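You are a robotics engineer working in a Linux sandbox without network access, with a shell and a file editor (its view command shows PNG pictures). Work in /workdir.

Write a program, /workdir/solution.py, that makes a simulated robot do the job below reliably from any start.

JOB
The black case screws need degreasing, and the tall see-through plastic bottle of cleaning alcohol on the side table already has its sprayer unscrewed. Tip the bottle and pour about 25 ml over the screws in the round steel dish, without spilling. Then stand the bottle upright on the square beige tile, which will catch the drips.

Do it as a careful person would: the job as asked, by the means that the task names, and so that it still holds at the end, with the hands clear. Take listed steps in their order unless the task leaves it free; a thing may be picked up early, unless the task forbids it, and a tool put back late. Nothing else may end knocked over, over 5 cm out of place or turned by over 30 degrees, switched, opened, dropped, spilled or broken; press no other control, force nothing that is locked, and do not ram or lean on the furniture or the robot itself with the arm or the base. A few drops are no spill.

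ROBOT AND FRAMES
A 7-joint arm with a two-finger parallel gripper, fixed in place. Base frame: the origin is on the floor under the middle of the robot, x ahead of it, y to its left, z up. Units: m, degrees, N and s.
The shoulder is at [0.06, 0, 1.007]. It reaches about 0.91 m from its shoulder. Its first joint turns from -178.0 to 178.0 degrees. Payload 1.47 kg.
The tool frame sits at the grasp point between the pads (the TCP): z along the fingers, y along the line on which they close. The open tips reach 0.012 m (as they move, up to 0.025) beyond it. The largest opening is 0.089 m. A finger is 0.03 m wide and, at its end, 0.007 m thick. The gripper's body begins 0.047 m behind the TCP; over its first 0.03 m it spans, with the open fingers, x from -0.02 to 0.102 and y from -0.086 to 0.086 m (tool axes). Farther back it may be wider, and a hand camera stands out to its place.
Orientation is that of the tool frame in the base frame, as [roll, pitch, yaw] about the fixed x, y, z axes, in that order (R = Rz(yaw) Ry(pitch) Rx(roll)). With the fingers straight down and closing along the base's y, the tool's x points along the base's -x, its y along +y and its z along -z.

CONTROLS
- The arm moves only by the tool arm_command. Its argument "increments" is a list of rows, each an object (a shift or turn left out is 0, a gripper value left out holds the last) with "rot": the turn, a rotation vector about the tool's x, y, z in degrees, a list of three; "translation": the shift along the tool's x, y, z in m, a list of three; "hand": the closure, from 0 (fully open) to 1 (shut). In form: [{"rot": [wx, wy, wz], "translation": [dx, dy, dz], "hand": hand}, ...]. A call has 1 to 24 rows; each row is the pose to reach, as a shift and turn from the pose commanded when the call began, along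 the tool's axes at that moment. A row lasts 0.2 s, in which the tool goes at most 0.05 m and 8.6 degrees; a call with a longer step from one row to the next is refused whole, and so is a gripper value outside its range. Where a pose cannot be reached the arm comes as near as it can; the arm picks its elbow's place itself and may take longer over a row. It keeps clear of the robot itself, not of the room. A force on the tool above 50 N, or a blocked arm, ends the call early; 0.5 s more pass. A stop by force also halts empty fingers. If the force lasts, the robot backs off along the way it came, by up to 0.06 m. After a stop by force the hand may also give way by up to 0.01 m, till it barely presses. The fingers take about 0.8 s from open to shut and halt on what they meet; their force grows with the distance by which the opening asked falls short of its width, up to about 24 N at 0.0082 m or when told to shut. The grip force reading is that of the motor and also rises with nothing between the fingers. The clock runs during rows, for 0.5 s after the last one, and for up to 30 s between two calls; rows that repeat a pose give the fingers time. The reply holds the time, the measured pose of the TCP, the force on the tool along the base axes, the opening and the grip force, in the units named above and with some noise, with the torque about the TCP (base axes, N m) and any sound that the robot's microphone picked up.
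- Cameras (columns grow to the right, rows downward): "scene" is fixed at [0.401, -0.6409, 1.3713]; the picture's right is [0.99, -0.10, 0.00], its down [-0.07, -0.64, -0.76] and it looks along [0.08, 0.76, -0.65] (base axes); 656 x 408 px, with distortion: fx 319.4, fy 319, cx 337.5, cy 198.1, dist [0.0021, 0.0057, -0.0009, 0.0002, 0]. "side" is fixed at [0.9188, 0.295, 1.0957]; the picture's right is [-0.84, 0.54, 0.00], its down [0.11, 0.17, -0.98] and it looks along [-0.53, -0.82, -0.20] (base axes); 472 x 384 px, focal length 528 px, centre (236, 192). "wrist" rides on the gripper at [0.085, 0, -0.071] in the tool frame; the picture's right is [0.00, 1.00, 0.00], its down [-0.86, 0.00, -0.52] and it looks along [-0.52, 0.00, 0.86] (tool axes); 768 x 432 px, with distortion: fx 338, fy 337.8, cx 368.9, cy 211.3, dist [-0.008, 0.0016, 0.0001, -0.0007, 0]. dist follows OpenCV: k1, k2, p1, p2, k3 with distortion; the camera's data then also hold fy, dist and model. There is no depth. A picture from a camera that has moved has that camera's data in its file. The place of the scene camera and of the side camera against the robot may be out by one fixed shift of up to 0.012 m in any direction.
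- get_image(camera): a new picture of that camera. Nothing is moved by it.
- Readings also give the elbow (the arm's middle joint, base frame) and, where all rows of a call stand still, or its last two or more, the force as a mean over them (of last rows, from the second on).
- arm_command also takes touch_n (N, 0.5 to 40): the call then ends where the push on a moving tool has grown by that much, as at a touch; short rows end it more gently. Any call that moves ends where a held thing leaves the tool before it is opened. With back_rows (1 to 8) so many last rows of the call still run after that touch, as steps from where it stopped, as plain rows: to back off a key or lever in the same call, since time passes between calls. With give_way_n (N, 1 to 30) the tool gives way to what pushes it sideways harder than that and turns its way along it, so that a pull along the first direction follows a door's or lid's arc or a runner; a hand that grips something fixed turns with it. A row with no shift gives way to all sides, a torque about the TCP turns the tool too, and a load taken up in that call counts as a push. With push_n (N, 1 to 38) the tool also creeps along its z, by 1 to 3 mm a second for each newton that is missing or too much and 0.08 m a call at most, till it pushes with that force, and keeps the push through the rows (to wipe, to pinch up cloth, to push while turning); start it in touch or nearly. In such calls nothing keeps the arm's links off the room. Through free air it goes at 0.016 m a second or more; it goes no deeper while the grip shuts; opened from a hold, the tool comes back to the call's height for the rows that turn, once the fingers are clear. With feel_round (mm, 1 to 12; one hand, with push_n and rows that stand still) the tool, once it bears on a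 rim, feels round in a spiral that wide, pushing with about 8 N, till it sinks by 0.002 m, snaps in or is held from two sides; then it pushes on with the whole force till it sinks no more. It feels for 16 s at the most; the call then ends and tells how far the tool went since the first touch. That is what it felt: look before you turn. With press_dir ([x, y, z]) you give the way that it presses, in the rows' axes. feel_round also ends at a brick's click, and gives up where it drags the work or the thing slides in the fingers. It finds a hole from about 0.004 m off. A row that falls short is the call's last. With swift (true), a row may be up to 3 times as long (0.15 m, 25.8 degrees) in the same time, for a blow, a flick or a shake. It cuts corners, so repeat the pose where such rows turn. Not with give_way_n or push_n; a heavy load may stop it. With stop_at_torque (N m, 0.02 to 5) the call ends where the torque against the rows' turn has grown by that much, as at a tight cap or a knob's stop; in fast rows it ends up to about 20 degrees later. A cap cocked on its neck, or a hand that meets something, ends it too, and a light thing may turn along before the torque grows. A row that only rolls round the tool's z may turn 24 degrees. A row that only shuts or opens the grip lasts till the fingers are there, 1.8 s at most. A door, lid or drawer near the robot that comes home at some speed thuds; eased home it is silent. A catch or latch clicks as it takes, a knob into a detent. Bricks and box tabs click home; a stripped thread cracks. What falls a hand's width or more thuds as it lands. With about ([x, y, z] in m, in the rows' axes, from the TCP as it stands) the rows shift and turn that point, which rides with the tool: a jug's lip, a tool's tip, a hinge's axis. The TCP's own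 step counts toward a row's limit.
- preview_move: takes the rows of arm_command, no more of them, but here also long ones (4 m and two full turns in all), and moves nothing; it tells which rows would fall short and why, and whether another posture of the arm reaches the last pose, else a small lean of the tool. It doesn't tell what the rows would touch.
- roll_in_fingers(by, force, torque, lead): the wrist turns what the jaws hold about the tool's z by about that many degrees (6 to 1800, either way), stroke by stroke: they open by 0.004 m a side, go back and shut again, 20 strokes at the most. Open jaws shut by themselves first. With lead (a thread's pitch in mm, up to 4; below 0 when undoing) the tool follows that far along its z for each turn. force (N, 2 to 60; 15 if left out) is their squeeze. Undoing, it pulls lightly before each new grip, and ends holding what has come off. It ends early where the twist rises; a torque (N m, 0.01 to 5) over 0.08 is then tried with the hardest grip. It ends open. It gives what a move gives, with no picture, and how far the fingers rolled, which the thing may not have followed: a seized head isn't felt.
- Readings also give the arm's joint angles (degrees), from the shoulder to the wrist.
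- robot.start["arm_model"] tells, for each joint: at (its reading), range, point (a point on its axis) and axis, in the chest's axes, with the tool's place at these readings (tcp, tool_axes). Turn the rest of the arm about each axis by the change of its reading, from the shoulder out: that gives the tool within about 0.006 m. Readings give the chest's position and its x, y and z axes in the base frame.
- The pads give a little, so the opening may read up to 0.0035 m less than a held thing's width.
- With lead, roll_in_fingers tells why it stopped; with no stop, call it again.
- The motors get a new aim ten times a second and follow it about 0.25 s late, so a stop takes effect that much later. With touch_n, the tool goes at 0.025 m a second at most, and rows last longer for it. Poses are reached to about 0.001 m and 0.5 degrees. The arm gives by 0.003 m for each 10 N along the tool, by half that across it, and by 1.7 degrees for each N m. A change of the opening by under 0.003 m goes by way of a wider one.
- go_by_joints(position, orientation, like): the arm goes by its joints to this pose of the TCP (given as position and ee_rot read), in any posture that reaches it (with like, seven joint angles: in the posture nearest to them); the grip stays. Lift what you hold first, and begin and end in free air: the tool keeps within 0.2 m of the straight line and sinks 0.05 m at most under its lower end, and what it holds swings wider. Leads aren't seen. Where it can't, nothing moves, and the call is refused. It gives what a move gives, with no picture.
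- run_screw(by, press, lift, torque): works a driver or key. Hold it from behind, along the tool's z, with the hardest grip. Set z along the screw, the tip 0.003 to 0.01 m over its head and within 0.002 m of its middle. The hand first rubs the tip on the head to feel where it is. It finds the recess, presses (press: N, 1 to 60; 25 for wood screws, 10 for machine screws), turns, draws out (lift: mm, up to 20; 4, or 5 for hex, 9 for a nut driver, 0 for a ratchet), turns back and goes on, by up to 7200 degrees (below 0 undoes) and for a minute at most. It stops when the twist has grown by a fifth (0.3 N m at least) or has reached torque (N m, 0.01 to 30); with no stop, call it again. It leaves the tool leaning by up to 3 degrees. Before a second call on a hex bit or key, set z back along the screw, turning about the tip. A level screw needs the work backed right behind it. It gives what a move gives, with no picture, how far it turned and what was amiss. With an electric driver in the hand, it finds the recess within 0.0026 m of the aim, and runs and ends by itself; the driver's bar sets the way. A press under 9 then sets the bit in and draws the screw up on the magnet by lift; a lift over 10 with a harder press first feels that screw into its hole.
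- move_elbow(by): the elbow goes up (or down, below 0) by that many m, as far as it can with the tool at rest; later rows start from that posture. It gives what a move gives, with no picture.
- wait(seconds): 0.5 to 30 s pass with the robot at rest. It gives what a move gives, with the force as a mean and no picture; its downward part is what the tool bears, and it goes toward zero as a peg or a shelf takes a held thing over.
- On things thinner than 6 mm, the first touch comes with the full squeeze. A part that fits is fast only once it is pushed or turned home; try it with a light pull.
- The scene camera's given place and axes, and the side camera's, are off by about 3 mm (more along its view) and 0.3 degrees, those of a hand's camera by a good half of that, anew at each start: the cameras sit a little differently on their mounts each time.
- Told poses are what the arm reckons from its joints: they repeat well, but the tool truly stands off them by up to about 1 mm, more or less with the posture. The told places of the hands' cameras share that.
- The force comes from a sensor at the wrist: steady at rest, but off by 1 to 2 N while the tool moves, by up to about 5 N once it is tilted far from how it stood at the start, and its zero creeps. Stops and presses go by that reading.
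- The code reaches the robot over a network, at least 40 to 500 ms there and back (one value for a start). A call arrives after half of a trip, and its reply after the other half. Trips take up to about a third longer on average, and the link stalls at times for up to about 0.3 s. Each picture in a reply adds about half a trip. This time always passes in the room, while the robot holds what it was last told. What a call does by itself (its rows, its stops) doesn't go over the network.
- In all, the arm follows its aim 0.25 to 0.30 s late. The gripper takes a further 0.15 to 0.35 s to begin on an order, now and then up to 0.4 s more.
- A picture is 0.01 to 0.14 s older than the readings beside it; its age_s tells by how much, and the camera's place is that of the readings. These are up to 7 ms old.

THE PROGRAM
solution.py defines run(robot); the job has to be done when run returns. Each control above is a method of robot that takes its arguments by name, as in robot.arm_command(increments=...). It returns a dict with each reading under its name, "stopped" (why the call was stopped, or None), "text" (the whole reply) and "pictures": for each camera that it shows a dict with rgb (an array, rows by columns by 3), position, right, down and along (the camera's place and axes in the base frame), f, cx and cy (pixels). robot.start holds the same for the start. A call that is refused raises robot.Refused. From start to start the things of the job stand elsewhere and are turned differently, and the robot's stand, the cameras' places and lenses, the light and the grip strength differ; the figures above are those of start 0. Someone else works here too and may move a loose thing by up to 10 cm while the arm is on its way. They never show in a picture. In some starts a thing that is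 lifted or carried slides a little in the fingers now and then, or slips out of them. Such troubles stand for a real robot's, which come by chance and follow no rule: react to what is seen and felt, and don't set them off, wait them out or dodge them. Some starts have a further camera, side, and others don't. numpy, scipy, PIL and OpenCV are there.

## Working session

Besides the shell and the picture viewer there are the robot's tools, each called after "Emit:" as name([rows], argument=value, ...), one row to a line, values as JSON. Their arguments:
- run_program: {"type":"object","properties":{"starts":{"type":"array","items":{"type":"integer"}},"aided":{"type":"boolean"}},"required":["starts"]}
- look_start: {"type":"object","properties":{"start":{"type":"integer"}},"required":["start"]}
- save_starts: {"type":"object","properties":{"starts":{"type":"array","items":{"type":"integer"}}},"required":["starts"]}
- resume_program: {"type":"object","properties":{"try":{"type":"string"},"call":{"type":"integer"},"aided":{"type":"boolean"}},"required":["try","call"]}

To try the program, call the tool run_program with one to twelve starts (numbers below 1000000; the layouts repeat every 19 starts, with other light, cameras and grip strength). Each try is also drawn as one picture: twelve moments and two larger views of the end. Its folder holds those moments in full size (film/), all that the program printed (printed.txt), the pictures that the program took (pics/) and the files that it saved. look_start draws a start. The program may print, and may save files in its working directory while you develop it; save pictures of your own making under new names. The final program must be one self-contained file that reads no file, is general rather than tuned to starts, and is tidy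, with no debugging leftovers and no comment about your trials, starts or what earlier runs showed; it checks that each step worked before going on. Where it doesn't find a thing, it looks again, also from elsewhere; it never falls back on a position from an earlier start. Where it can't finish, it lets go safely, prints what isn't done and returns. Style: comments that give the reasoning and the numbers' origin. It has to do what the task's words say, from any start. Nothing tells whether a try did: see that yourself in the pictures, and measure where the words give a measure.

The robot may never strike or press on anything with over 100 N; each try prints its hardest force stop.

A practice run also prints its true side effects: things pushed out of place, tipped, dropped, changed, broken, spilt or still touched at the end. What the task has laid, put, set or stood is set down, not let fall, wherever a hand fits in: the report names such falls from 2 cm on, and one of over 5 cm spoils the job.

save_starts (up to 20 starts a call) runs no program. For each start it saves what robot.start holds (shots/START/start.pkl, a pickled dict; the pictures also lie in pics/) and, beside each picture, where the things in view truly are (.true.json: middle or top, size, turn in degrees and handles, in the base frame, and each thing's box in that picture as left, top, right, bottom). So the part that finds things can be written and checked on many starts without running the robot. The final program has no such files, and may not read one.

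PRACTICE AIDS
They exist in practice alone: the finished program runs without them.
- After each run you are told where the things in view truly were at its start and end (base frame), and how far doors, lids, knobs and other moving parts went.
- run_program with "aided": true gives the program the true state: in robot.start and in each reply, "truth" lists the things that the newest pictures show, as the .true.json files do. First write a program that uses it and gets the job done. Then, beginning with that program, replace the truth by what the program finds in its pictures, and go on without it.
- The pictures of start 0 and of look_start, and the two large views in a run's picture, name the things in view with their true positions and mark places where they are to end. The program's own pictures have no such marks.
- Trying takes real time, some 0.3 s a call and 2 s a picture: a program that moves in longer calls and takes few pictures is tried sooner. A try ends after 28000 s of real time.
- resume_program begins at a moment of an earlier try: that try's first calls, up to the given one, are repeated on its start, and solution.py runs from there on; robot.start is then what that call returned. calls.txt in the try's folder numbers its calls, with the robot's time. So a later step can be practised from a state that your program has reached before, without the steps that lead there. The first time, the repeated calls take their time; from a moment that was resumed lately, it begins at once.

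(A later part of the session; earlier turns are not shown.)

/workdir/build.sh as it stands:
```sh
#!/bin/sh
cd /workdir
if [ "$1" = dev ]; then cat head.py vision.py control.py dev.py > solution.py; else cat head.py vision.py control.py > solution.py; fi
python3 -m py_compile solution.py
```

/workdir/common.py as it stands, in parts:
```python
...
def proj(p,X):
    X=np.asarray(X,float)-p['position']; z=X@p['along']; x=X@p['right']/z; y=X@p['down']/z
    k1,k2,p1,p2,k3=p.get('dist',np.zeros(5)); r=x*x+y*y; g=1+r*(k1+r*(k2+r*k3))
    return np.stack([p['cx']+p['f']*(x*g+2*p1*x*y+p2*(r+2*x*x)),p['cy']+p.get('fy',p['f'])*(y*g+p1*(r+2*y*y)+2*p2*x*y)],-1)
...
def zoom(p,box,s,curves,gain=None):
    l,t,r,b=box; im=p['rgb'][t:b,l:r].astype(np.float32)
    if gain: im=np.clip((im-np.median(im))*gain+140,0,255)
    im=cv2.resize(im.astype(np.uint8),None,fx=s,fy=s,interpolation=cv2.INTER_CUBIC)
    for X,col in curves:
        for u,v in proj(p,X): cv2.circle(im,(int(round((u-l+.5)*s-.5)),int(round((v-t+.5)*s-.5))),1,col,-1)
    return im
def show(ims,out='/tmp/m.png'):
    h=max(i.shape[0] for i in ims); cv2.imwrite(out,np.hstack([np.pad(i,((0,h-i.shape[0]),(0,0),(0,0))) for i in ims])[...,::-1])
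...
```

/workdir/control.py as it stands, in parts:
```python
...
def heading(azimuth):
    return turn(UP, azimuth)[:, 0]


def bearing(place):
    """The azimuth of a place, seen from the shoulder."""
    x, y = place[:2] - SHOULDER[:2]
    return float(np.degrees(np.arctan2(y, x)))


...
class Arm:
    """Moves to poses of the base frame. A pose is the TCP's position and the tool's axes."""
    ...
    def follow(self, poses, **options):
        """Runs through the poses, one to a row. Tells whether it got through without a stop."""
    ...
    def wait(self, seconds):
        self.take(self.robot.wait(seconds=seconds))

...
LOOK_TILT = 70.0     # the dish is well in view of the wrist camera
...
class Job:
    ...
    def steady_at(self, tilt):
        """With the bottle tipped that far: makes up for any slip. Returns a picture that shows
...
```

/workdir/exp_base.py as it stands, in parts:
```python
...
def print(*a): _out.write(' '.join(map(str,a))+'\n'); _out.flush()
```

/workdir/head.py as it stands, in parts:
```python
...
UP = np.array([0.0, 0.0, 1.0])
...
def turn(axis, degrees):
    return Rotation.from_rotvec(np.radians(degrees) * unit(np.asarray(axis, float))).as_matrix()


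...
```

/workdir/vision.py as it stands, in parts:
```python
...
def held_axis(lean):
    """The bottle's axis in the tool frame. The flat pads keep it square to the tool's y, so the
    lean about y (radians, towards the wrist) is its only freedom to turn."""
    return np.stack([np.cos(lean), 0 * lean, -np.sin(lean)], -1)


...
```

View /workdir/runs/010_start27/film.png

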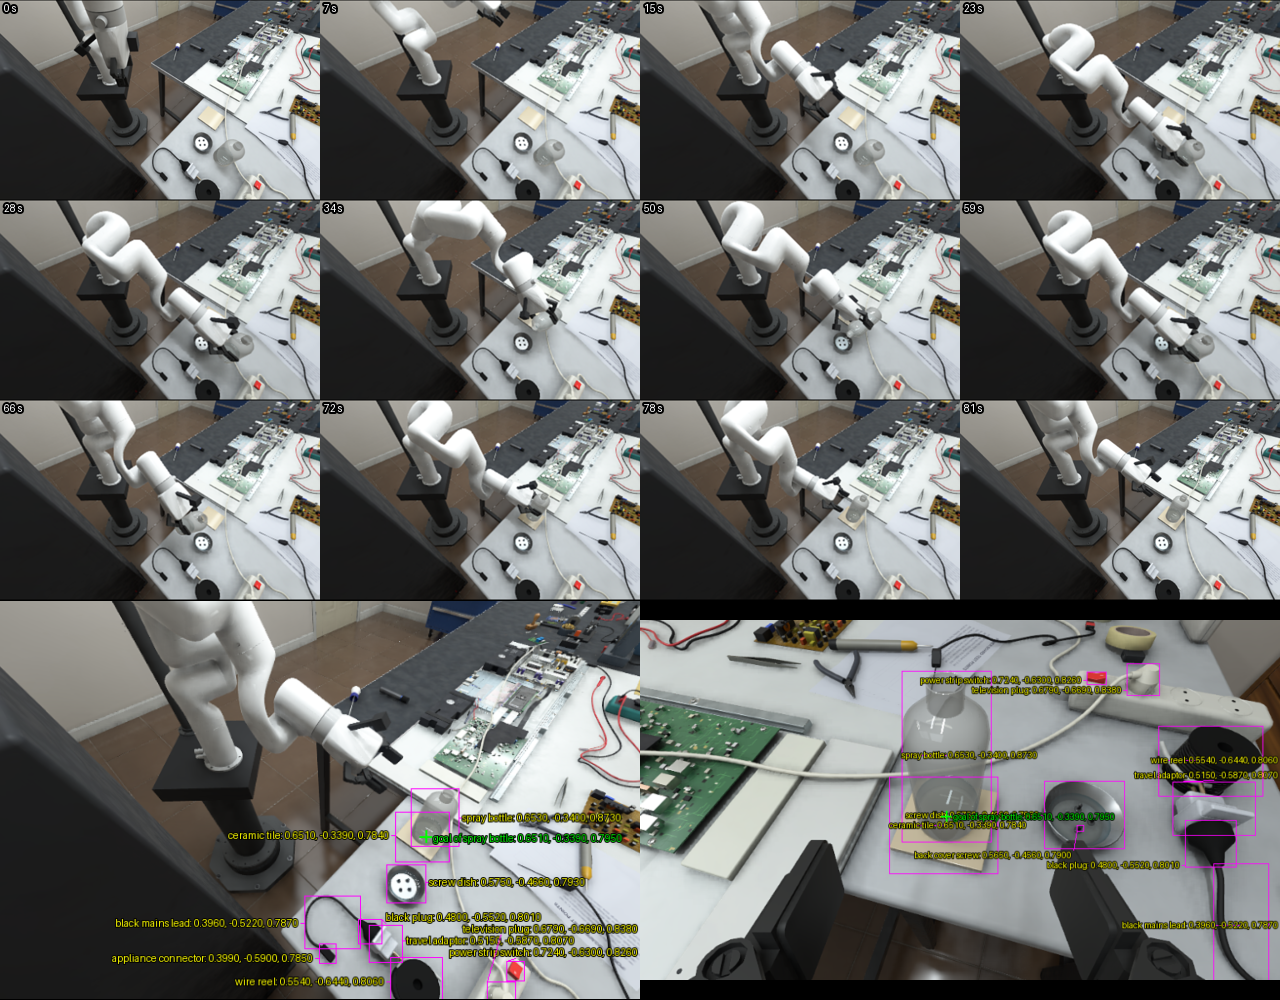

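```bash
cd /workdir && for s in 24 30 34 28; do echo == $s; grep -E "held|tilt|level|pour_once>tip" runs/010_start$s/notes.txt | grep -v PIC | sed -E 's/array//g; s/ +/ /g; s/t [0-9.]+ \[.*//' | uniq | head -34 | tr '\n' ';' | sed 's/## //g; s/pour>pour_once>//g'; echo; done
```

```text
== 24
 level 136.7 0.0s; held (([ 84.6, 0.3, -20.6, 14.8]), ([87. , 1.6]), 0.55) 0.6s; held (([ 85. , -1.2, -20.1, 14.9]), ([87.3, 2.4]), 0.63) 0.5s; level 138.0 0.2s; held (([ 85.2, -1.1, -20.6, 15.1]), ([87.6, 2.3]), 0.53) 0.7s;19 tip 24 ; held (([ 84.3, -1.1, -20.5, 15. ]), ([86.8, 2.1]), 0.58) 0.6s;22 tip 12 ; held (([ 84.1, -1.1, -20.6, 15.3]), ([86.6, 2.3]), 0.6) 0.6s; tilt 87.88;24 tip 3 ; tilt 92.47;25 tip 1 ;27 tip 12 ; held (([ 84.4, -1.1, -20.3, 14.9]), ([86.8, 2.2]), 0.56) 0.6s;29 tip 24 ; held (([ 85.2, -0.9, -21.4, 15.8]), ([87.8, 2.7]), 0.5) 0.7s; tilt 93.47; held (([ 85.4, -1.5, -20.8, 15.5]), ([87.8, 2.8]), 0.54) 0.6s; level 109.7 0.2s; held (([ 85.3, -0.4, -20.3, 14.9]), ([87.7, 2.3]), 0.62) 0.5s; held (([ 84.7, -1.1, -20. , 14.8]), ([87. , 2.3]), 0.65) 0.5s; held (([ 85.2, -1.3, -19.6, 14.9]), ([87.4, 2.9]), 0.7) 0.5s; level 110.2 0.0s;
== 30
 level 140.3 0.0s; held (([ 86. , -2. , -20.3, 15.3]), ([88.3, 3.2]), 0.53) 1.6s; held (([ 85.9, 0.7, -18.9, 15.1]), ([87.9, 4.2]), 0.61) 1.6s; level 137.3 0.2s; held (([ 85.7, 0.5, -19.2, 15.2]), ([87.7, 4. ]), 0.55) 0.5s;19 tip 24 ; held (([ 86.5, -0.2, -19.2, 15.3]), ([88.5, 4.3]), 0.53) 0.5s;22 tip 12 ; held (([ 86.4, -0.2, -19. , 15.1]), ([88.4, 4.2]), 0.62) 0.5s; tilt 87.55;24 tip 3 ; tilt 92.55;25 tip 1 ;27 tip 12 ; held (([ 85.6, -0.3, -19.6, 15. ]), ([87.8, 3.3]), 0.53) 0.5s;29 tip 24 ; held (([ 82.2, 0.6, -20.7, 16.1]), ([84.7, 2.9]), 0.62) 1.6s; tilt 93.06; held (([ 83.1, 0.8, -21. , 16.2]), ([85.6, 3.1]), 0.62) 0.7s; level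 114.4 0.2s; held (([ 83.3, 1.2, -21.1, 16.2]), ([85.8, 3. ]), 0.6) 0.6s; held (([ 82.6, 0.8, -21. , 16.1]), ([85.2, 2.7]), 0.66) 0.5s; held (([ 82.9, 0.9, -21.1, 16.2]), ([85.4, 2.8]), 0.71) 0.6s; level 115.0 0.0s;
== 34
 level 139.0 0.0s; held (([ 84.1, 0.5, -19.8, 14.9]), ([86.3, 2.4]), 0.59) 0.7s; held (([ 84. , -0.9, -19.2, 14.8]), ([86.1, 2.9]), 0.59) 0.5s; level 137.9 0.2s; held (([ 84.8, -0.9, -19.9, 14.9]), ([87. , 2.7]), 0.62) 0.8s;19 tip 24 ; held (([ 81.1, -1.1, -22.4, 16.8]), ([84.2, 2. ]), 0.54) 1.5s; held (([ 81.3, -1. , -22.8, 17. ]), ([84.4, 1.9]), 0.47) 0.6s;24 tip 12 ; held (([ 80.6, -0.8, -22.3, 16.8]), ([83.6, 2. ]), 0.56) 0.4s; tilt 87.87;26 tip 3 ; tilt 92.16;27 tip 1 ;29 tip 12 ; held (([ 86.7, -1. , -22.6, 16.9]), ([89.5, 3.6]), 0.59) 1.8s;31 tip 24 ; held (([ 87.6, -1.1, -22.5, 17.1]), ([90.3, 4.2]), 0.56) 0.6s; tilt 93.79; held (([ 87.7, -0.9, -22.4, 17.2]), ([90.4, 4.5]), 0.56) 0.6s; level 114.3 0.2s; held (([ 87.9, -1.1, -22.9, 17.3]), ([90.7, 4.3]), 0.59) 0.5s; held (([ 80.4, -0.9, -23.8, 18.7]), ([83.8, 3.2]), 0.63) 2.2s; held (([ 80. , -0.8, -24.2, 18.8]), ([83.5, 2.9]), 0.63) 0.6s; level 115.8 0.0s;
== 28
 level 139.8 0.0s; held (([ 81.1, 0.9, -20.8, 14.7]), ([83.7, 0.4]), 0.59) 2.0s; held (([ 80.9, 0.8, -20.5, 14.6]), ([83.5, 0.5]), 0.62) 0.6s; level 138.4 0.2s; held (([ 81.2, 0.8, -20.3, 14.6]), ([83.7, 0.8]), 0.58) 0.6s;19 tip 24 ; held (([ 80.5, 0.7, -21. , 14.6]), ([83.2, 0. ]), 0.59) 0.6s;22 tip 12 ; held (([ 80.5, 1. , -20.3, 14.5]), ([83. , 0.4]), 0.65) 0.5s; tilt 87.98;24 tip 2 ; tilt 92.32;25 tip 1 ;27 tip 12 ; held (([ 80.5, 0.6, -21.6, 14.9]), ([83.3, -0.1]), 0.56) 0.7s;29 tip 24 ; held (([ 80.9, 0.6, -20.7, 14.5]), ([83.5, 0.2]), 0.63) 0.5s; tilt 93.55; held (([ 81. , 0.7, -20.5, 14.6]), ([83.5, 0.6]), 0.61) 0.6s; level 118.6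 0.2s; held (([ 81. , 0.6, -20.5, 14.6]), ([83.5, 0.5]), 0.62) 0.6s;36 tip 24 ; held (([ 80.2, 0.4, -21.1, 14.7]), ([83. , -0.1]), 0.59) 0.7s;39 tip 13 ; held (([ 80.5, 0.7, -20.9, 14.8]), ([83.1, 0.4]), 0.65) 0.6s; tilt 89.65;41 tip 2 ; tilt 92.51;42 tip 1 ;44 tip 12 ; held (([ 80.1, 0.5, -21.4, 15. ]), ([82.9, 0.1]), 0.59) 0.6s;46 tip 24 ; held (([ 81. , 1. , -20.2, 14.6]), ([83.5, 0.9]), 0.61) 0.7s; tilt 93.82;
```

```bash
cd /workdir && sed -i 's/^SHORT_ML = 3.0 .*/SHORT_ML = 2.0  # less than this is not topped up: the level is only read to about 1.5 ml/' control.py && cat > exp5.py <<'EOF'
# calibration only: pours on the bare table so that the report names the true amount
_pour=Job.pour
def _p(self):
    self.places['dish']=self.places['bottle']-0.01*heading(bearing(self.places['bottle']))
    _pour(self); self.places.pop('dish')
Job.pour=_p
Job.aim_at_dish=lambda self: self.steady_at(LOOK_TILT) is not None
EOF
./build.sh dev; cat exp5.py >> solution.py
```

```text
(no output)
```

Emit:
run_program(starts=[24,31,32,37,29,30], aided=true)

```text
start 24: the program ran to its end; ended at 81 s after 45 calls; force stops 0; side effects: spilled 29 ml or g; something was spilt; picture: runs/011_start24/film.png
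truly, at the start (base frame, m): spray bottle middle [0.679, -0.495, 0.865], turned 135.0 degrees; screw dish middle [0.535, -0.376, 0.793], turned 108.0 degrees; ceramic tile middle [0.686, -0.304, 0.784], turned 135.0 degrees; black mains lead middle [0.432, -0.487, 0.787]; back cover screw middle [0.521, -0.381, 0.79], turned 108.0 degrees; appliance connector middle [0.435, -0.555, 0.785], turned 135.0 degrees; back cover screw middle [0.53, -0.363, 0.79], turned 108.0 degrees; black plug middle [0.515, -0.517, 0.801], turned -45.0 degrees; back cover screw middle [0.539, -0.389, 0.79], turned 108.0 degrees; back cover screw middle [0.548, -0.372, 0.79], turned 108.0 degrees
truly, at the end (base frame, m): spray bottle middle [0.688, -0.304, 0.873], turned 148.0 degrees; screw dish middle [0.535, -0.376, 0.793], turned 108.0 degrees; ceramic tile middle [0.686, -0.304, 0.784], turned 135.0 degrees; black plug middle [0.515, -0.517, 0.801], turned -45.0 degrees; black mains lead middle [0.432, -0.487, 0.787]; travel adaptor middle [0.55, -0.552, 0.807], turned -45.0 degrees; appliance connector middle [0.435, -0.555, 0.785], turned 135.0 degrees; wire reel middle [0.589, -0.609, 0.806], turned 145.0 degrees; power strip switch middle [0.759, -0.594, 0.826], turned to -12.0 degrees (shut -12.0, open 12.0); television plug middle [0.714, -0.633, 0.838], turned 131.0 degrees
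truly, parts that move: power strip switch turns from -12 (shut) to 12 (open) degrees: -12 at the start, -12 to -12 on the way, -12 at the end; pliers handle turns from 0 (shut) to 14 (open) degrees: -0 at the start, -0 to -0 on the way, -0 at the end
The level, seen from the side, is down by 28.2 ml.
Poured 28.6 ml of the 25 ml asked for; the bottle stands on the tile.

start 31: the program ran to its end; ended at 87 s after 45 calls; force stops 0; side effects: spilled 26 ml or g; something was spilt; picture: runs/011_start31/film.png
truly, at the start (base frame, m): spray bottle middle [0.643, -0.46, 0.865], turned 135.0 degrees; screw dish middle [0.541, -0.329, 0.793], turned -137.0 degrees; ceramic tile middle [0.651, -0.269, 0.784], turned 135.0 degrees
truly, at the end (base frame, m): spray bottle middle [0.651, -0.27, 0.873], turned 149.0 degrees; screw dish middle [0.541, -0.329, 0.793], turned -137.0 degrees; ceramic tile middle [0.651, -0.269, 0.784], turned 135.0 degrees; back cover screw middle [0.531, -0.319, 0.79], turned -137.0 degrees; back cover screw middle [0.551, -0.319, 0.79], turned -137.0 degrees; back cover screw middle [0.55, -0.339, 0.79], turned -137.0 degrees; black plug middle [0.48, -0.481, 0.801], turned -45.0 degrees; black mains lead middle [0.396, -0.451, 0.787]; travel adaptor middle [0.515, -0.516, 0.807], turned -45.0 degrees; appliance connector middle [0.399, -0.52, 0.785], turned 135.0 degrees; wire reel middle [0.554, -0.574, 0.806], turned 145.0 degrees; power strip switch middle [0.724, -0.559, 0.826], turned to -12.0 degrees (shut -12.0, open 12.0); television plug middle [0.679, -0.598, 0.838], turned 131.0 degrees
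truly, parts that move: power strip switch turns from -12 (shut) to 12 (open) degrees: -12 at the start, -12 to -12 on the way, -12 at the end; pliers handle turns from 0 (shut) to 14 (open) degrees: -0 at the start, -0 to -0 on the way, -0 at the end
The level, seen from the side, is down by 26.1 ml.
Poured 25.4 ml of the 25 ml asked for; the bottle stands on the tile.

start 32: the program ran to its end; ended at 94 s after 45 calls; force stops 0; side effects: spilled 24 ml or g; something was spilt; picture: runs/011_start32/film.png
truly, at the start (base frame, m): spray bottle middle [0.537, -0.424, 0.865], turned 135.0 degrees; screw dish middle [0.394, -0.317, 0.793], turned -109.0 degrees; ceramic tile middle [0.544, -0.233, 0.784], turned 135.0 degrees; back cover screw middle [0.381, -0.313, 0.79], turned -109.0 degrees; back cover screw middle [0.399, -0.304, 0.79], turned -109.0 degrees; back cover screw middle [0.389, -0.331, 0.79], turned -109.0 degrees; back cover screw middle [0.407, -0.322, 0.79], turned -109.0 degrees; black plug middle [0.374, -0.446, 0.801], turned -45.0 degrees; black mains lead middle [0.29, -0.416, 0.787]; travel adaptor middle [0.409, -0.481, 0.807], turned -45.0 degrees; appliance connector middle [0.293, -0.484, 0.785], turned 135.0 degrees; wire reel middle [0.448, -0.538, 0.806], turned 145.0 degrees; television plug middle [0.573, -0.563, 0.838], turned 131.0 degrees; power strip switch middle [0.618, -0.523, 0.826], turned to -12.0 degrees (shut -12.0, open 12.0)
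truly, at the end (base frame, m): spray bottle middle [0.547, -0.233, 0.873], turned 151.0 degrees; screw dish middle [0.394, -0.317, 0.793], turned -109.0 degrees; ceramic tile middle [0.544, -0.233, 0.784], turned 135.0 degrees; black plug middle [0.374, -0.446, 0.801], turned -45.0 degrees; black mains lead middle [0.29, -0.416, 0.787]; travel adaptor middle [0.409, -0.481, 0.807], turned -45.0 degrees; appliance connector middle [0.293, -0.484, 0.785], turned 135.0 degrees; wire reel middle [0.448, -0.538, 0.806], turned 145.0 degrees; power strip switch middle [0.618, -0.523, 0.826], turned to -12.0 degrees (shut -12.0, open 12.0); television plug middle [0.573, -0.563, 0.838], turned 131.0 degrees; power strip middle [0.543, -0.589, 0.801], turned 131.0 degrees
truly, parts that move: power strip switch turns from -12 (shut) to 12 (open) degrees: -12 at the start, -12 to -12 on the way, -12 at the end; pliers handle turns from 0 (shut) to 14 (open) degrees: -0 at the start, -0 to -0 on the way, -0 at the end
The level, seen from the side, is down by 24.4 ml.
Poured 26.2 ml of the 25 ml asked for; the bottle stands on the tile.

start 37: the program ran to its end; ended at 165 s after 88 calls; force stops 0; side effects: spilled 32 ml or g; something was spilt; picture: runs/011_start37/film.png
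truly, at the start (base frame, m): spray bottle middle [0.537, -0.495, 0.865], turned 135.0 degrees; screw dish middle [0.392, -0.429, 0.793], turned 45.0 degrees; ceramic tile middle [0.544, -0.304, 0.784], turned 135.0 degrees
truly, at the end (base frame, m): spray bottle middle [0.537, -0.496, 0.865], turned 134.0 degrees; screw dish middle [0.392, -0.429, 0.793], turned 45.0 degrees; ceramic tile middle [0.544, -0.304, 0.784], turned 135.0 degrees; back cover screw middle [0.402, -0.419, 0.79], turned 45.0 degrees; back cover screw middle [0.382, -0.419, 0.79], turned 45.0 degrees; back cover screw middle [0.402, -0.438, 0.79], turned 45.0 degrees; back cover screw middle [0.382, -0.438, 0.79], turned 45.0 degrees; black plug middle [0.374, -0.517, 0.801], turned -45.0 degrees; travel adaptor middle [0.409, -0.552, 0.807], turned -45.0 degrees
truly, parts that move: power strip switch turns from -12 (shut) to 12 (open) degrees: -12 at the start, -12 to -12 on the way, -12 at the end; pliers handle turns from 0 (shut) to 14 (open) degrees: -0 at the start, -0 to -0 on the way, -0 at the end
Not finished: the bottle was not found again.
Poured 20.1 ml of the 25 ml asked for; the bottle is not on the tile.

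start 29: the program ran to its end; ended at 87 s after 45 calls; force stops 0; side effects: spilled 24 ml or g; something was spilt; picture: runs/011_start29/film.png
truly, at the start (base frame, m): spray bottle middle [0.608, -0.424, 0.865], turned 135.0 degrees; screw dish middle [0.512, -0.344, 0.793], turned 79.0 degrees; ceramic tile middle [0.615, -0.233, 0.784], turned 135.0 degrees; back cover screw middle [0.515, -0.33, 0.79], turned 79.0 degrees
truly, at the end (base frame, m): spray bottle middle [0.617, -0.235, 0.873], turned 150.0 degrees; screw dish middle [0.512, -0.344, 0.793], turned 79.0 degrees; ceramic tile middle [0.615, -0.233, 0.784], turned 135.0 degrees; back cover screw middle [0.509, -0.357, 0.79], turned 79.0 degrees; black plug middle [0.445, -0.446, 0.801], turned -45.0 degrees; black mains lead middle [0.361, -0.416, 0.787]; travel adaptor middle [0.48, -0.481, 0.807], turned -45.0 degrees; appliance connector middle [0.364, -0.484, 0.785], turned 135.0 degrees; wire reel middle [0.518, -0.538, 0.806], turned 145.0 degrees; power strip switch middle [0.689, -0.523, 0.826], turned to -12.0 degrees (shut -12.0, open 12.0); television plug middle [0.644, -0.563, 0.838], turned 131.0 degrees
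truly, parts that move: power strip switch turns from -12 (shut) to 12 (open) degrees: -12 at the start, -12 to -12 on the way, -12 at the end; pliers handle turns from 0 (shut) to 14 (open) degrees: -0 at the start, -0 to -0 on the way, -0 at the end
The level, seen from the side, is down by 24.3 ml.
Poured 24.8 ml of the 25 ml asked for; the bottle stands on the tile.

start 30: the program ran to its end; ended at 96 s after 45 calls; force stops 0; side effects: spilled 35 ml or g; something was spilt; picture: runs/011_start30/film.png
truly, at the start (base frame, m): spray bottle middle [0.608, -0.495, 0.865], turned 135.0 degrees; screw dish middle [0.494, -0.416, 0.793], turned -72.0 degrees; ceramic tile middle [0.615, -0.304, 0.784], turned 135.0 degrees; back cover screw middle [0.489, -0.402, 0.79], turned -72.0 degrees; back cover screw middle [0.48, -0.42, 0.79], turned -72.0 degrees; back cover screw middle [0.507, -0.411, 0.79], turned -72.0 degrees; back cover screw middle [0.498, -0.429, 0.79], turned -72.0 degrees; black mains lead middle [0.361, -0.487, 0.787]; black plug middle [0.445, -0.517, 0.801], turned -45.0 degrees; travel adaptor middle [0.48, -0.552, 0.807], turned -45.0 degrees; appliance connector middle [0.364, -0.555, 0.785], turned 135.0 degrees
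truly, at the end (base frame, m): spray bottle middle [0.617, -0.305, 0.873], turned 151.0 degrees; screw dish middle [0.494, -0.416, 0.793], turned -72.0 degrees; ceramic tile middle [0.615, -0.304, 0.784], turned 135.0 degrees; back cover screw middle [0.48, -0.42, 0.79], turned -72.0 degrees; back cover screw middle [0.498, -0.429, 0.79], turned -72.0 degrees; black plug middle [0.445, -0.517, 0.801], turned -45.0 degrees; black mains lead middle [0.361, -0.487, 0.787]; travel adaptor middle [0.48, -0.552, 0.807], turned -45.0 degrees; appliance connector middle [0.364, -0.555, 0.785], turned 135.0 degrees; wire reel middle [0.518, -0.609, 0.806], turned 145.0 degrees; power strip switch middle [0.689, -0.594, 0.826], turned to -12.0 degrees (shut -12.0, open 12.0); television plug middle [0.644, -0.633, 0.838], turned 131.0 degrees
truly, parts that move: power strip switch turns from -12 (shut) to 12 (open) degrees: -12 at the start, -12 to -12 on the way, -12 at the end; pliers handle turns from 0 (shut) to 14 (open) degrees: -0 at the start, -0 to -0 on the way, -0 at the end
The level, seen from the side, is down by 34.8 ml.
Poured 34.0 ml of the 25 ml asked for; the bottle stands on the tile.
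```

```bash
cd /workdir && for s in 30 37 24; do echo == $s; grep -E "held|tilt|level|pour_once>tip|## bottle|put_down 1" runs/011_start$s/notes.txt | grep -v PIC | sed -E 's/array//g; s/ +/ /g; s/t [0-9.]+ \[.*w 0.0[0-9]+//; s/[0-9.]+s$//' | uniq | head -70 | tr '\n' ';' | sed 's/## //g; s/pour>pour_once>//g;s/_p>//g'; echo; done
```

```text
== 30
 bottle (([ 0.6095, -0.4978, 0.7788]), 0.52) ; bottle (([ 0.6074, -0.4951, 0.781 ]), 0.63) ; bottle (([ 0.6073, -0.4951, 0.7812]), 0.64) ; level 139.0 ; bottle (([ 0.6065, -0.4945, 0.7814]), 0.67) ; held (([ 85.5, -0.9, -19.1, 15.1]), ([87.6, 3.8]), 0.55) ; held (([ 85.1, 0.7, -18.7, 14.9]), ([87. , 3.9]), 0.57) ; level 137.8 ; held (([ 82.3, 1.1, -21. , 16.1]), ([84.9, 2.7]), 0.6) ;19 tip 24  [ 6 56 -45 86 86 2 34] ; held (([ 82.4, -0.5, -21.2, 16.4]), ([85., 3.]), 0.5) ;21 tip 12  [ 4 57 -46 84 132 13 3] ; held (([ 81.9, -0.1, -20.8, 16.1]), ([84.4, 2.8]), 0.62) ; tilt 87.72;23 tip 3  [ 4 57 -47 86 138 17 1] ; tilt 92.33;24 tip 1  [ 4 57 -48 87 140 19 0] ;26 tip 12  [ 4 55 -41 86 85 0 34] ; held (([ 88.1, -0.3, -21.1, 15.3]), ([90.6, 3. ]), 0.47) ;28 tip 24  [-45 46 4 106 1 -47 -3] ; held (([ 87.4, 1. , -20.1, 15.2]), ([89.6, 3.5]), 0.57) ; tilt 94.52; held (([ 87.9, 0.9, -20.4, 15.2]), ([90.2, 3.4]), 0.62) ; level 104.4 ; held (([ 87.9, 0.2, -20.7, 15.3]), ([90.2, 3.2]), 0.6) ; held (([ 87.4, 1.4, -20.7, 15.2]), ([89.8, 3. ]), 0.62) ;39 stand_on_tile>put_down 10  [-36 43 8 127 0 -65 -6] stopped in row 9: the force on the tool changed by as much as was aske; held (([ 87.7, 0.8, -20.5, 15.3]), ([90. , 3.3]), 0.68) ; bottle (([ 0.6159, -0.3051, 0.7894]), 0.72) ; level 103.6 ;
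== 37
 bottle (([ 0.5398, -0.4963, 0.7764]), 0.57) ; bottle (([ 0.5391, -0.4957, 0.7774]), 0.66) ; bottle (([ 0.5382, -0.4947, 0.7787]), 0.67) ; level 137.8 ; bottle (([ 0.5382, -0.4942, 0.7785]), 0.71) ; held (([ 81.1, -1. , -19.2, 14.8]), ([83.3, 2.2]), 0.6) ; held (([ 80.9, -0.7, -18.8, 14.8]), ([83. , 2.5]), 0.62) ; level 137.5 ; held (([ 81.1, -0.7, -19. , 14.9]), ([83.2, 2.5]), 0.61) ;19 tip 24  [-33 41 12 95 74 -31 16] ; held (([ 79.4, -0.3, -21. , 16.6]), ([82.1, 2.5]), 0.52) ; held (([ 80. , -0.6, -21.4, 16.9]), ([82.8, 2.8]), 0.57) ;23 tip 12  [-59 45 34 109 33 -36 53] ; held (([ 79.1, 0. , -21.1, 16.5]), ([81.8, 2.2]), 0.61) ; tilt 87.97;25 tip 3  [-64 48 39 110 26 -39 59] ; tilt 92.67;26 tip 1  [-65 49 40 110 25 -39 60] ;28 tip 12  [-33 40 10 98 71 -29 21] ; held (([ 79.6, -0.9, -21.5, 16.9]), ([82.4, 2.7]), 0.55) ;30 tip 24  [-53 38 9 119 3 -50 -7] ; held (([ 80. , -0.8, -21.1, 16.6]), ([82.7, 2.6]), 0.63) ; tilt 93.76; held (([ 80.2, -0.7, -21.2, 16.6]), ([82.9, 2.7]), 0.64) ; level 117.4 ; held (([ 79.7, -0.5, -21.3, 16.4]), ([82.4, 2.1]), 0.61) ;37 tip 24  [-30 39 6 99 69 -27 24] ; held (([ 76.8, -0.5, -24.8, 19.4]), ([80.7, 2.2]), 0.43) ; held (([ 76.9, -0.6, -25.1, 19.6]), ([80.9, 2.1]), 0.44) ;41 tip 13  [-65 47 39 111 24 -36 58] ; held (([ 76.5, 0. , -24.8, 20.2]), ([80.3, 3.1]), 0.53) ; tilt 89.78;43 tip 2  [-68 49 41 112 20 -38 61] ; tilt 92.74;44 tip 1  [-70 50 42 112 18 -38 62] ;46 tip 12  [-34 37 8 102 61 -25 30] ; held (([ 81. , -0.3, -26.2, 19.5]), ([85.1, 2.4]), 0.48) ;48 tip 24  [-54 37 10 119 4 -46 -8] ; held (([ 77.8, -0.8, -28.3, 21.5]), ([82.8, 2.1]), 0.61) ; tilt 92.75; held (([ 77.8, -1.1, -28.4, 21.4]), ([82.8, 2. ]), 0.62) ; level 117.6 ; held (([ 77.8, -1.1, -28.5, 21.5]), ([82.8, 2. ]), 0.64) ;55 tip 24  [-37 37 12 104 57 -24 32] ;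 held (([ 77. , -0.6, -28.3, 21.6]), ([82. , 2.1]), 0.53) ;57 tip 13  [-68 48 42 111 21 -36 58] ; held (([ 80.3, -0.4, -31.2, 22.3]), ([86.2, 1.7]), 0.51) ; tilt 89.88; held (([ 80.4, -0.4, -31.2, 22.3]), ([86.2, 1.7]), 0.49) ; tilt 89.29;61 tip 2  [-72 52 45 112 16 -37 60] ; tilt 92.88;62 tip 1  [-74 53 46 112 14 -37 61] ;64 tip 13  [-38 37 11 104 54 -23 35] ; held (([ 80.6, -0.6, -31.3, 22.5]), ([86.5, 1.9]), 0.47) ;66 tip 24  [-56 35 13 120 6 -42 -11] ; held (([ 78. , -0.7, -32.4, 23.7]), ([84.4, 1.6]), 0.64) ; tilt 93.71; held (([ 78.1, -0.7, -32.4, 23.8]), ([84.5, 1.8]), 0.65) ; level None ; held (([ 78. , -0.7, -32.4, 23.7]), ([84.5, 1.7]), 0.64) ;73 pour>measure_poured>put_back>put_down 10  [-55 43 12 117 4 -46 -11] stopped in row 10: the force on the tool changed by as much as was ask; held (([ 78. , -0.7, -32.6, 23.7]), ([84.5, 1.6]), 0.63) ; bottle (([ 0.5389, -0.4974, 0.7768]), 0.64) ; bottle (([ 0.5373, -0.4949, 0.7801]), 0.6) ; bottle (([ 0.5371, -0.4971, 0.7781]), 0.54) ; bottle (([ 0.5376, -0.4962, 0.778 ]), 0.61) ; bottle (([ 0.5367, -0.4957, 0.7798]), 0.55) ;
== 24
 bottle (([ 0.6828, -0.4969, 0.7796]), 0.53) ; bottle (([ 0.6794, -0.4948, 0.7815]), 0.64) ; bottle (([ 0.6789, -0.4952, 0.7817]), 0.68) ; level 137.0 ; bottle (([ 0.6789, -0.4945, 0.7819]), 0.71) ; held (([ 84.9, -0. , -19.9, 14.9]), ([87.1, 2.6]), 0.55) ; held (([ 84.6, -1.3, -19.1, 14.8]), ([86.7, 3.2]), 0.64) ; level 137.7 ; held (([ 85.1, -1.3, -19.3, 14.9]), ([87.1, 3.2]), 0.53) ;19 tip 24  [ 7 69 -54 73 74 10 56] ; held (([ 84.2, -1. , -19.2, 14.9]), ([86.3, 3.1]), 0.51) ;21 tip 12  [ -4 63 -36 68 107 5 24] ; held (([ 84.1, -1.3, -19.1, 14.9]), ([86.2, 3.1]), 0.64) ; tilt 87.77;23 tip 3  [ -4 63 -36 67 120 8 14] ; tilt 92.45;24 tip 1  [ -4 63 -36 68 123 9 12] ;26 tip 13  [ 6 68 -53 73 71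 10 58] ; held (([ 84.5, -1.7, -19.3, 15.2]), ([86.6, 3.5]), 0.5) ;28 tip 24  [-48 54 16 91 5 -39 -16] ; held (([ 84.5, -1.1, -18.7, 14.7]), ([86.5, 3.4]), 0.6) ; tilt 93.97; held (([ 84.5, -1.3, -18.8, 14.8]), ([86.5, 3.4]), 0.57) ; level 108.8 ; held (([ 84.5, -1. , -19.3, 15. ]), ([86.6, 3.3]), 0.63) ; held (([ 84. , -1.2, -18.8, 14.7]), ([86. , 3.2]), 0.67) ;39 stand_on_tile>put_down 10  [-41 50 20 114 3 -57 -17] stopped in row 9: the force on the tool changed by as much as was aske; held (([ 84.6, -1. , -18.5, 14.7]), ([86.6, 3.6]), 0.72) ; bottle (([ 0.6884, -0.3044, 0.7898]), 0.73) ; level 109.2 ;
```

```bash
cd /workdir && grep -E "pour_once" runs/011_start31/notes.txt | cut -c1-120 | head -8; grep "## tilt" runs/011_start31/notes.txt | head -3; cat > exp6.py <<'EOF'
import json
def run(robot):
    q = json.load(open('/workdir/queue.json')); top, rows, pace = q.pop(0); json.dump(q, open('/workdir/queue.json', 'w'))
    arm = Arm(robot); arm.closure = 1.0
    t0 = TILT0
    ax = held_axis(np.radians(15.)); p0, R0 = arm.aim
    k = np.cross(UP, R0 @ ax); lip = p0 + 0.085 * R0 @ ax
    def pose(t): T = turn(k, t - t0); return lip + T @ (p0 - lip), T @ R0
    n = int(np.ceil((top - t0) / pace)); up = list(np.linspace(t0, top, n + 1)[1:])
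    way = up + [top] * rows + up[::-1][1:] + [t0, t0 - 3]
    arm.follow([pose(t) for t in way]); arm.wait(2)
    print('top', top, 'hold rows', rows, 'pace', pace, 'n', len(way))
EOF
```

```text
19 pour>pour_once>tip 24 t 37.7 [0.7114, -0.3943, 0.8957] F [-0.4, 0.3, -2.2] w 0.0655 [ 11  59 -48  85  84   3  39] 
20 pour>pour_once>steady_at>watch_grip PIC [('spray ', [0.713, -0.394, 0.895], 70), ('screw ', [0.541, -0.329, 0.793], 0
21 pour>pour_once>tip 12 t 41.5 [0.7127, -0.3931, 0.8724] F [-0.6, 0.3, -1.9] w 0.0655 [  8  59 -46  82 129  11   7] 
22 pour>pour_once>steady_at>watch_grip PIC [('spray ', [0.714, -0.393, 0.871], 88), ('screw ', [0.541, -0.329, 0.793], 0
23 pour>pour_once>tip 3 t 43.6 [0.7117, -0.3939, 0.8648] F [-0.5, 0.2, -2.5] w 0.0655 [  8  59 -48  83 136  15   4] 
24 pour>pour_once>tip 1 t 44.5 [0.7112, -0.3937, 0.8645] F [-0.4, 0.4, -1.8] w 0.0655 [  8  59 -48  84 138  16   4] 
25 pour>pour_once 0 t 52.6 [0.7113, -0.3937, 0.8645] F [-0.3, 0.4, -1.4] w 0.0655 [  8  59 -48  84 138  16   4] 
26 pour>pour_once>tip 12 t 55.9 [0.7118, -0.3935, 0.8961] F [-0.2, 0.4, -1.9] w 0.0655 [ 10  58 -45  85  81   1  40] 
   ## tilt 88.02
   ## tilt 88.02
   ## tilt 92.33
```

```bash
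cd /workdir && (cat head.py vision.py control.py; echo "TILT0=88.0"; cat exp6.py) > solution.py && echo '[[93.8,10,2.2],[96,0,2.2],[96,5,2.2],[98,0,2.5],[98,3,2.5],[93.8,100,2.2]]' > queue.json
```

```text
(no output)
```

Emit:
resume_program(try="011_start31", call=22, aided=true)

```text
start 31: the program ran to its end; ended at 49 s after 2 calls; force stops 0; side effects: spray bottle tipped; spilled 13 ml or g; spray bottle is still touched; something was spilt; picture: runs/012_start31/film.png
truly, at the start (base frame, m): spray bottle middle [0.643, -0.46, 0.865], turned 135.0 degrees; screw dish middle [0.541, -0.329, 0.793], turned -137.0 degrees; ceramic tile middle [0.651, -0.269, 0.784], turned 135.0 degrees
truly, at the end (base frame, m): spray bottle middle [0.713, -0.393, 0.867], turned 124.0 degrees; screw dish middle [0.541, -0.329, 0.793], turned -137.0 degrees; ceramic tile middle [0.651, -0.269, 0.784], turned 135.0 degrees; power strip switch middle [0.724, -0.559, 0.826], turned to -12.0 degrees (shut -12.0, open 12.0); television plug middle [0.679, -0.598, 0.838], turned 131.0 degrees; thermocouple probe middle [0.893, -0.386, 0.799], turned 148.0 degrees; travel adaptor middle [0.515, -0.516, 0.807], turned -45.0 degrees; power strip middle [0.649, -0.624, 0.801], turned 131.0 degrees; wire reel middle [0.554, -0.574, 0.806], turned 145.0 degrees; black plug middle [0.48, -0.481, 0.801], turned -45.0 degrees; repair ticket middle [0.972, -0.375, 0.788], its own corners [[1.147, -0.425, 0.788], [0.96, -0.194, 0.788], [0.797, -0.326, 0.786], [0.984, -0.557, 0.781]], 100% lying open; test point sheet middle [0.973, -0.41, 0.788], its own corners [[1.135, -0.492, 0.786], [0.996, -0.23, 0.788], [0.811, -0.328, 0.788], [0.95, -0.59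, 0.78]], 100% lying open; thermocouple lead middle [0.908, -0.595, 0.791]; precision screwdriver middle [1.013, -0.342, 0.798], turned -123.0 degrees; black mains lead middle [0.396, -0.451, 0.787]; ferrite core middle [0.772, -0.725, 0.787], turned 143.0 degrees
truly, parts that move: power strip switch turns from -12 (shut) to 12 (open) degrees: -12 at the start, -12 to -12 on the way, -12 at the end
top 93.8 hold rows 10 pace 2.2 n 17
```

Emit:
resume_program(try="011_start31", call=22, aided=true)

```text
start 31: the program ran to its end; ended at 47 s after 2 calls; force stops 0; side effects: spray bottle tipped; spilled 7 ml or g; spray bottle is still touched; something was spilt; picture: runs/013_start31/film.png
truly, at the start (base frame, m): spray bottle middle [0.643, -0.46, 0.865], turned 135.0 degrees; screw dish middle [0.541, -0.329, 0.793], turned -137.0 degrees; ceramic tile middle [0.651, -0.269, 0.784], turned 135.0 degrees
truly, at the end (base frame, m): spray bottle middle [0.713, -0.393, 0.866], turned 124.0 degrees; screw dish middle [0.541, -0.329, 0.793], turned -137.0 degrees; ceramic tile middle [0.651, -0.269, 0.784], turned 135.0 degrees; thermocouple probe middle [0.893, -0.386, 0.799], turned 148.0 degrees; power strip middle [0.649, -0.624, 0.801], turned 131.0 degrees; wire reel middle [0.554, -0.574, 0.806], turned 145.0 degrees; repair ticket middle [0.972, -0.375, 0.788], its own corners [[1.147, -0.425, 0.788], [0.96, -0.194, 0.788], [0.797, -0.326, 0.786], [0.984, -0.557, 0.781]], 100% lying open; test point sheet middle [0.973, -0.41, 0.788], its own corners [[1.135, -0.492, 0.786], [0.996, -0.23, 0.788], [0.811, -0.328, 0.788], [0.95, -0.59, 0.78]], 100% lying open; thermocouple lead middle [0.908, -0.595, 0.791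]; precision screwdriver middle [1.013, -0.342, 0.798], turned -123.0 degrees; black mains lead middle [0.396, -0.451, 0.787]; ferrite core middle [0.772, -0.725, 0.787], turned 143.0 degrees; masking tape roll middle [0.807, -0.751, 0.798], turned 143.0 degrees; power strip cord middle [1.044, -0.63, 0.788]
top 96 hold rows 0 pace 2.2 n 9
```

Emit:
resume_program(try="011_start31", call=22, aided=true)

```text
start 31: the program ran to its end; ended at 48 s after 2 calls; force stops 0; side effects: spray bottle tipped; spilled 20 ml or g; spray bottle is still touched; something was spilt; picture: runs/014_start31/film.png
truly, at the start (base frame, m): spray bottle middle [0.643, -0.46, 0.865], turned 135.0 degrees; screw dish middle [0.541, -0.329, 0.793], turned -137.0 degrees; ceramic tile middle [0.651, -0.269, 0.784], turned 135.0 degrees
truly, at the end (base frame, m): spray bottle middle [0.714, -0.393, 0.866], turned 124.0 degrees; screw dish middle [0.541, -0.329, 0.793], turned -137.0 degrees; ceramic tile middle [0.651, -0.269, 0.784], turned 135.0 degrees; thermocouple probe middle [0.893, -0.386, 0.799], turned 148.0 degrees; power strip middle [0.649, -0.624, 0.801], turned 131.0 degrees; wire reel middle [0.554, -0.574, 0.806], turned 145.0 degrees; repair ticket middle [0.972, -0.375, 0.788], its own corners [[1.147, -0.425, 0.788], [0.96, -0.194, 0.788], [0.797, -0.326, 0.786], [0.984, -0.557, 0.781]], 100% lying open; test point sheet middle [0.973, -0.41, 0.788], its own corners [[1.135, -0.492, 0.786], [0.996, -0.23, 0.788], [0.811, -0.328, 0.788], [0.95, -0.59, 0.78]], 100% lying open; thermocouple lead middle [0.908, -0.595, 0.791]; precision screwdriver middle [1.013, -0.342, 0.798], turned -123.0 degrees; black mains lead middle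 [0.396, -0.451, 0.787]; ferrite core middle [0.772, -0.725, 0.787], turned 143.0 degrees; masking tape roll middle [0.807, -0.751, 0.798], turned 143.0 degrees; power strip cord middle [1.044, -0.63, 0.788]
top 96 hold rows 5 pace 2.2 n 14
```

Emit:
resume_program(try="011_start31", call=22, aided=true)

```text
start 31: the program ran to its end; ended at 47 s after 2 calls; force stops 0; side effects: spray bottle tipped; spilled 14 ml or g; spray bottle is still touched; something was spilt; picture: runs/015_start31/film.png
truly, at the start (base frame, m): spray bottle middle [0.643, -0.46, 0.865], turned 135.0 degrees; screw dish middle [0.541, -0.329, 0.793], turned -137.0 degrees; ceramic tile middle [0.651, -0.269, 0.784], turned 135.0 degrees
truly, at the end (base frame, m): spray bottle middle [0.713, -0.394, 0.866], turned 124.0 degrees; screw dish middle [0.541, -0.329, 0.793], turned -137.0 degrees; ceramic tile middle [0.651, -0.269, 0.784], turned 135.0 degrees; thermocouple probe middle [0.893, -0.386, 0.799], turned 148.0 degrees; power strip middle [0.649, -0.624, 0.801], turned 131.0 degrees; wire reel middle [0.554, -0.574, 0.806], turned 145.0 degrees; repair ticket middle [0.972, -0.375, 0.788], its own corners [[1.147, -0.425, 0.788], [0.96, -0.194, 0.788], [0.797, -0.326, 0.786], [0.984, -0.557, 0.781]], 100% lying open; test point sheet middle [0.973, -0.41, 0.788], its own corners [[1.135, -0.492, 0.786], [0.996, -0.23, 0.788], [0.811, -0.328, 0.788], [0.95, -0.59, 0.78]], 100% lying open; thermocouple lead middle [0.908, -0.595, 0.791]; precision screwdriver middle [1.013, -0.342, 0.798], turned -123.0 degrees; black mains lead middle [0.396, -0.451, 0.787]; ferrite core middle [0.772, -0.725, 0.787], turned 143.0 degrees; masking tape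 roll middle [0.807, -0.751, 0.798], turned 143.0 degrees; power strip cord middle [1.044, -0.63, 0.788]
top 98 hold rows 0 pace 2.5 n 9
```

Emit:
resume_program(try="011_start31", call=22, aided=true)

```text
start 31: the program ran to its end; ended at 48 s after 2 calls; force stops 0; side effects: spray bottle tipped; spilled 25 ml or g; spray bottle is still touched; something was spilt; picture: runs/016_start31/film.png
truly, at the start (base frame, m): spray bottle middle [0.643, -0.46, 0.865], turned 135.0 degrees; screw dish middle [0.541, -0.329, 0.793], turned -137.0 degrees; ceramic tile middle [0.651, -0.269, 0.784], turned 135.0 degrees
truly, at the end (base frame, m): spray bottle middle [0.714, -0.393, 0.866], turned 124.0 degrees; screw dish middle [0.541, -0.329, 0.793], turned -137.0 degrees; ceramic tile middle [0.651, -0.269, 0.784], turned 135.0 degrees; thermocouple probe middle [0.893, -0.386, 0.799], turned 148.0 degrees; power strip middle [0.649, -0.624, 0.801], turned 131.0 degrees; wire reel middle [0.554, -0.574, 0.806], turned 145.0 degrees; repair ticket middle [0.972, -0.375, 0.788], its own corners [[1.147, -0.425, 0.788], [0.96, -0.194, 0.788], [0.797, -0.326, 0.786], [0.984, -0.557, 0.781]], 100% lying open; test point sheet middle [0.973, -0.41, 0.788], its own corners [[1.135, -0.492, 0.786], [0.996, -0.23, 0.788], [0.811, -0.328, 0.788], [0.95, -0.59, 0.78]], 100% lying open; thermocouple lead middle [0.908, -0.595, 0.791]; precision screwdriver middle [1.013, -0.342, 0.798], turned -123.0 degrees; black mains lead middle [0.396, -0.451, 0.787]; ferrite core middle [0.772, -0.725, 0.787], turned 143.0 degrees; masking tape roll middle [0.807, -0.751, 0.798], turned 143.0 degrees; power strip cord middle [1.044, -0.63, 0.788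]
top 98 hold rows 3 pace 2.5 n 12
```

Emit:
resume_program(try="011_start31", call=22, aided=true)

```text
start 31: the program ran to its end; ended at 70 s after 6 calls; force stops 0; side effects: spray bottle tipped; spilled 27 ml or g; spray bottle is still touched; something was spilt; picture: runs/017_start31/film.png
truly, at the start (base frame, m): spray bottle middle [0.643, -0.46, 0.865], turned 135.0 degrees; screw dish middle [0.541, -0.329, 0.793], turned -137.0 degrees; ceramic tile middle [0.651, -0.269, 0.784], turned 135.0 degrees
truly, at the end (base frame, m): spray bottle middle [0.714, -0.393, 0.867], turned 124.0 degrees; screw dish middle [0.541, -0.329, 0.793], turned -137.0 degrees; ceramic tile middle [0.651, -0.269, 0.784], turned 135.0 degrees; thermocouple probe middle [0.893, -0.386, 0.799], turned 148.0 degrees; power strip middle [0.649, -0.624, 0.801], turned 131.0 degrees; wire reel middle [0.554, -0.574, 0.806], turned 145.0 degrees; repair ticket middle [0.972, -0.375, 0.788], its own corners [[1.147, -0.425, 0.788], [0.96, -0.194, 0.788], [0.797, -0.326, 0.786], [0.984, -0.557, 0.781]], 100% lying open; test point sheet middle [0.973, -0.41, 0.788], its own corners [[1.135, -0.492, 0.786], [0.996, -0.23, 0.788], [0.811, -0.328, 0.788], [0.95, -0.59, 0.78]], 100% lying open; thermocouple lead middle [0.908, -0.595, 0.791]; precision screwdriver middle [1.013, -0.342, 0.798], turned -123.0 degrees; black mains lead middle [0.396, -0.451, 0.787]; ferrite core middle [0.772, -0.725, 0.787], turned 143.0 degrees; masking tape roll middle [0.807, -0.751, 0.798], turned 143.0 degrees; power strip cord middle [1.044, -0.63, 0.788]
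top 93.8 hold rows 100 pace 2.2 n 107
```

```bash
cd /workdir && ls runs/010_start*/pics/000_side.png | tr '\n' ' '; grep -E "pour_once" runs/010_start31/notes.txt | cut -c1-70 | sed -n 3,6p; cat > exp7.py <<'EOF'
def run(robot):
    arm = Arm(robot); arm.closure = 1.0; t0 = 87.9
    ax = held_axis(np.radians(15.)); p0, R0 = arm.aim
    k = np.cross(UP, R0 @ ax); lip = p0 + 0.085 * R0 @ ax
    def pose(t): T = turn(k, t - t0); return lip + T @ (p0 - lip), T @ R0
    arm.follow([pose(t) for t in np.linspace(t0, 97.5, 4)[1:]])
    for c in ('side', 'wrist', 'scene'):
        try: robot.get_image(camera=c)
        except Exception as e: print(e)
    arm.follow([pose(t) for t in np.linspace(97.5, 85, 4)[1:]]); arm.wait(2)
    print(lip, np.cross(k, UP))
EOF
cat head.py vision.py control.py exp7.py > solution.py
```

```text
runs/010_start24/pics/000_side.png runs/010_start27/pics/000_side.png runs/010_start28/pics/000_side.png runs/010_start29/pics/000_side.png runs/010_start30/pics/000_side.png runs/010_start31/pics/000_side.png runs/010_start32/pics/000_side.png runs/010_start34/pics/000_side.png runs/010_start37/pics/000_side.png runs/010_start42/pics/000_side.png 21 pour>pour_once>aim_at_dish 1 t 40.7 [0.6136, -0.2655, 0.8959] F [-0
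22 pour>pour_once>tip 12 t 43.8 [0.6141, -0.2643, 0.8716] F [-0.1, 0.3
23 pour>pour_once>steady_at>watch_grip PIC []
24 pour>pour_once>tip 3 t 46.1 [0.6131, -0.2659, 0.8654] F [-0.4, -0.2
```

Emit:
resume_program(try="010_start31", call=23, aided=true)

```text
start 31: the program ran to its end; ended at 50 s after 6 calls; force stops 0; side effects: spray bottle tipped; spray bottle is still touched; picture: runs/018_start31/film.png
truly, at the start (base frame, m): spray bottle middle [0.643, -0.46, 0.865], turned 135.0 degrees; screw dish middle [0.541, -0.329, 0.793], turned -137.0 degrees; ceramic tile middle [0.651, -0.269, 0.784], turned 135.0 degrees
truly, at the end (base frame, m): spray bottle middle [0.615, -0.265, 0.867], turned 128.0 degrees; screw dish middle [0.541, -0.329, 0.793], turned -137.0 degrees; ceramic tile middle [0.651, -0.269, 0.784], turned 135.0 degrees; back cover screw middle [0.551, -0.319, 0.79], turned -137.0 degrees; black plug middle [0.48, -0.481, 0.801], turned -45.0 degrees; travel adaptor middle [0.515, -0.516, 0.807], turned -45.0 degrees; black mains lead middle [0.396, -0.451, 0.787]; power strip switch middle [0.724, -0.559, 0.826], turned to -12.0 degrees (shut -12.0, open 12.0); wire reel middle [0.554, -0.574, 0.806], turned 145.0 degrees; television plug middle [0.679, -0.598, 0.838], turned 131.0 degrees; appliance connector middle [0.399, -0.52, 0.785], turned 135.0 degrees; thermocouple probe middle [0.893, -0.386, 0.799], turned 148.0 degrees; power strip middle [0.649, -0.624, 0.801], turned 131.0 degrees; needle-nose pliers middle [0.966, -0.273, 0.793], turned 175.0 degrees; pliers handle middle [0.983, -0.237, 0.793], turned to -0.0 degrees (shut 0.0, open 14.0); repair ticket middle [0.972, -0.375, 0.788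], its own corners [[1.147, -0.425, 0.788], [0.96, -0.194, 0.788], [0.797, -0.326, 0.786], [0.984, -0.557, 0.781]], 100% lying open
truly, parts that move: power strip switch turns from -12 (shut) to 12 (open) degrees: -12 at the start, -12 to -12 on the way, -12 at the end; pliers handle turns from 0 (shut) to 14 (open) degrees: -0 at the start, -0 to -0 on the way, -0 at the end
[ 0.55045293 -0.32054225  0.87465929] [-0.74996553 -0.66049701  0.        ]
```

```bash
cd /workdir && ls runs/018_start31/pics | tail -8 | tr '\n' ' '; python3 - <<'EOF'
from common import *
ims=[]; D=np.array([0.541,-0.329,0.78])
for c,half,s in(('side',45,5),('wrist',215,1),('scene',37,6)):
    f=sorted(glob.glob(f'runs/018_start31/pics/*_{c}.png'))[-1]
    p=json.load(open(f[:-3]+'json')); p['rgb']=cv2.imread(f)[...,::-1]
    for k in('position','right','down','along'): p[k]=np.array(p[k])
    u,v=proj(p,D+[0,0,.04]).astype(int)
    if c=='wrist': ims.append(p['rgb'][:,200:])
    else: ims.append(zoom(p,(max(u-half,0),max(v-half,0),u+half,v+half),s,[]))
show(ims)
EOF
```

```text
030_wrist.json 030_wrist.png 032_side.json 032_side.png 033_wrist.json 033_wrist.png 034_scene.json 034_scene.png 
```

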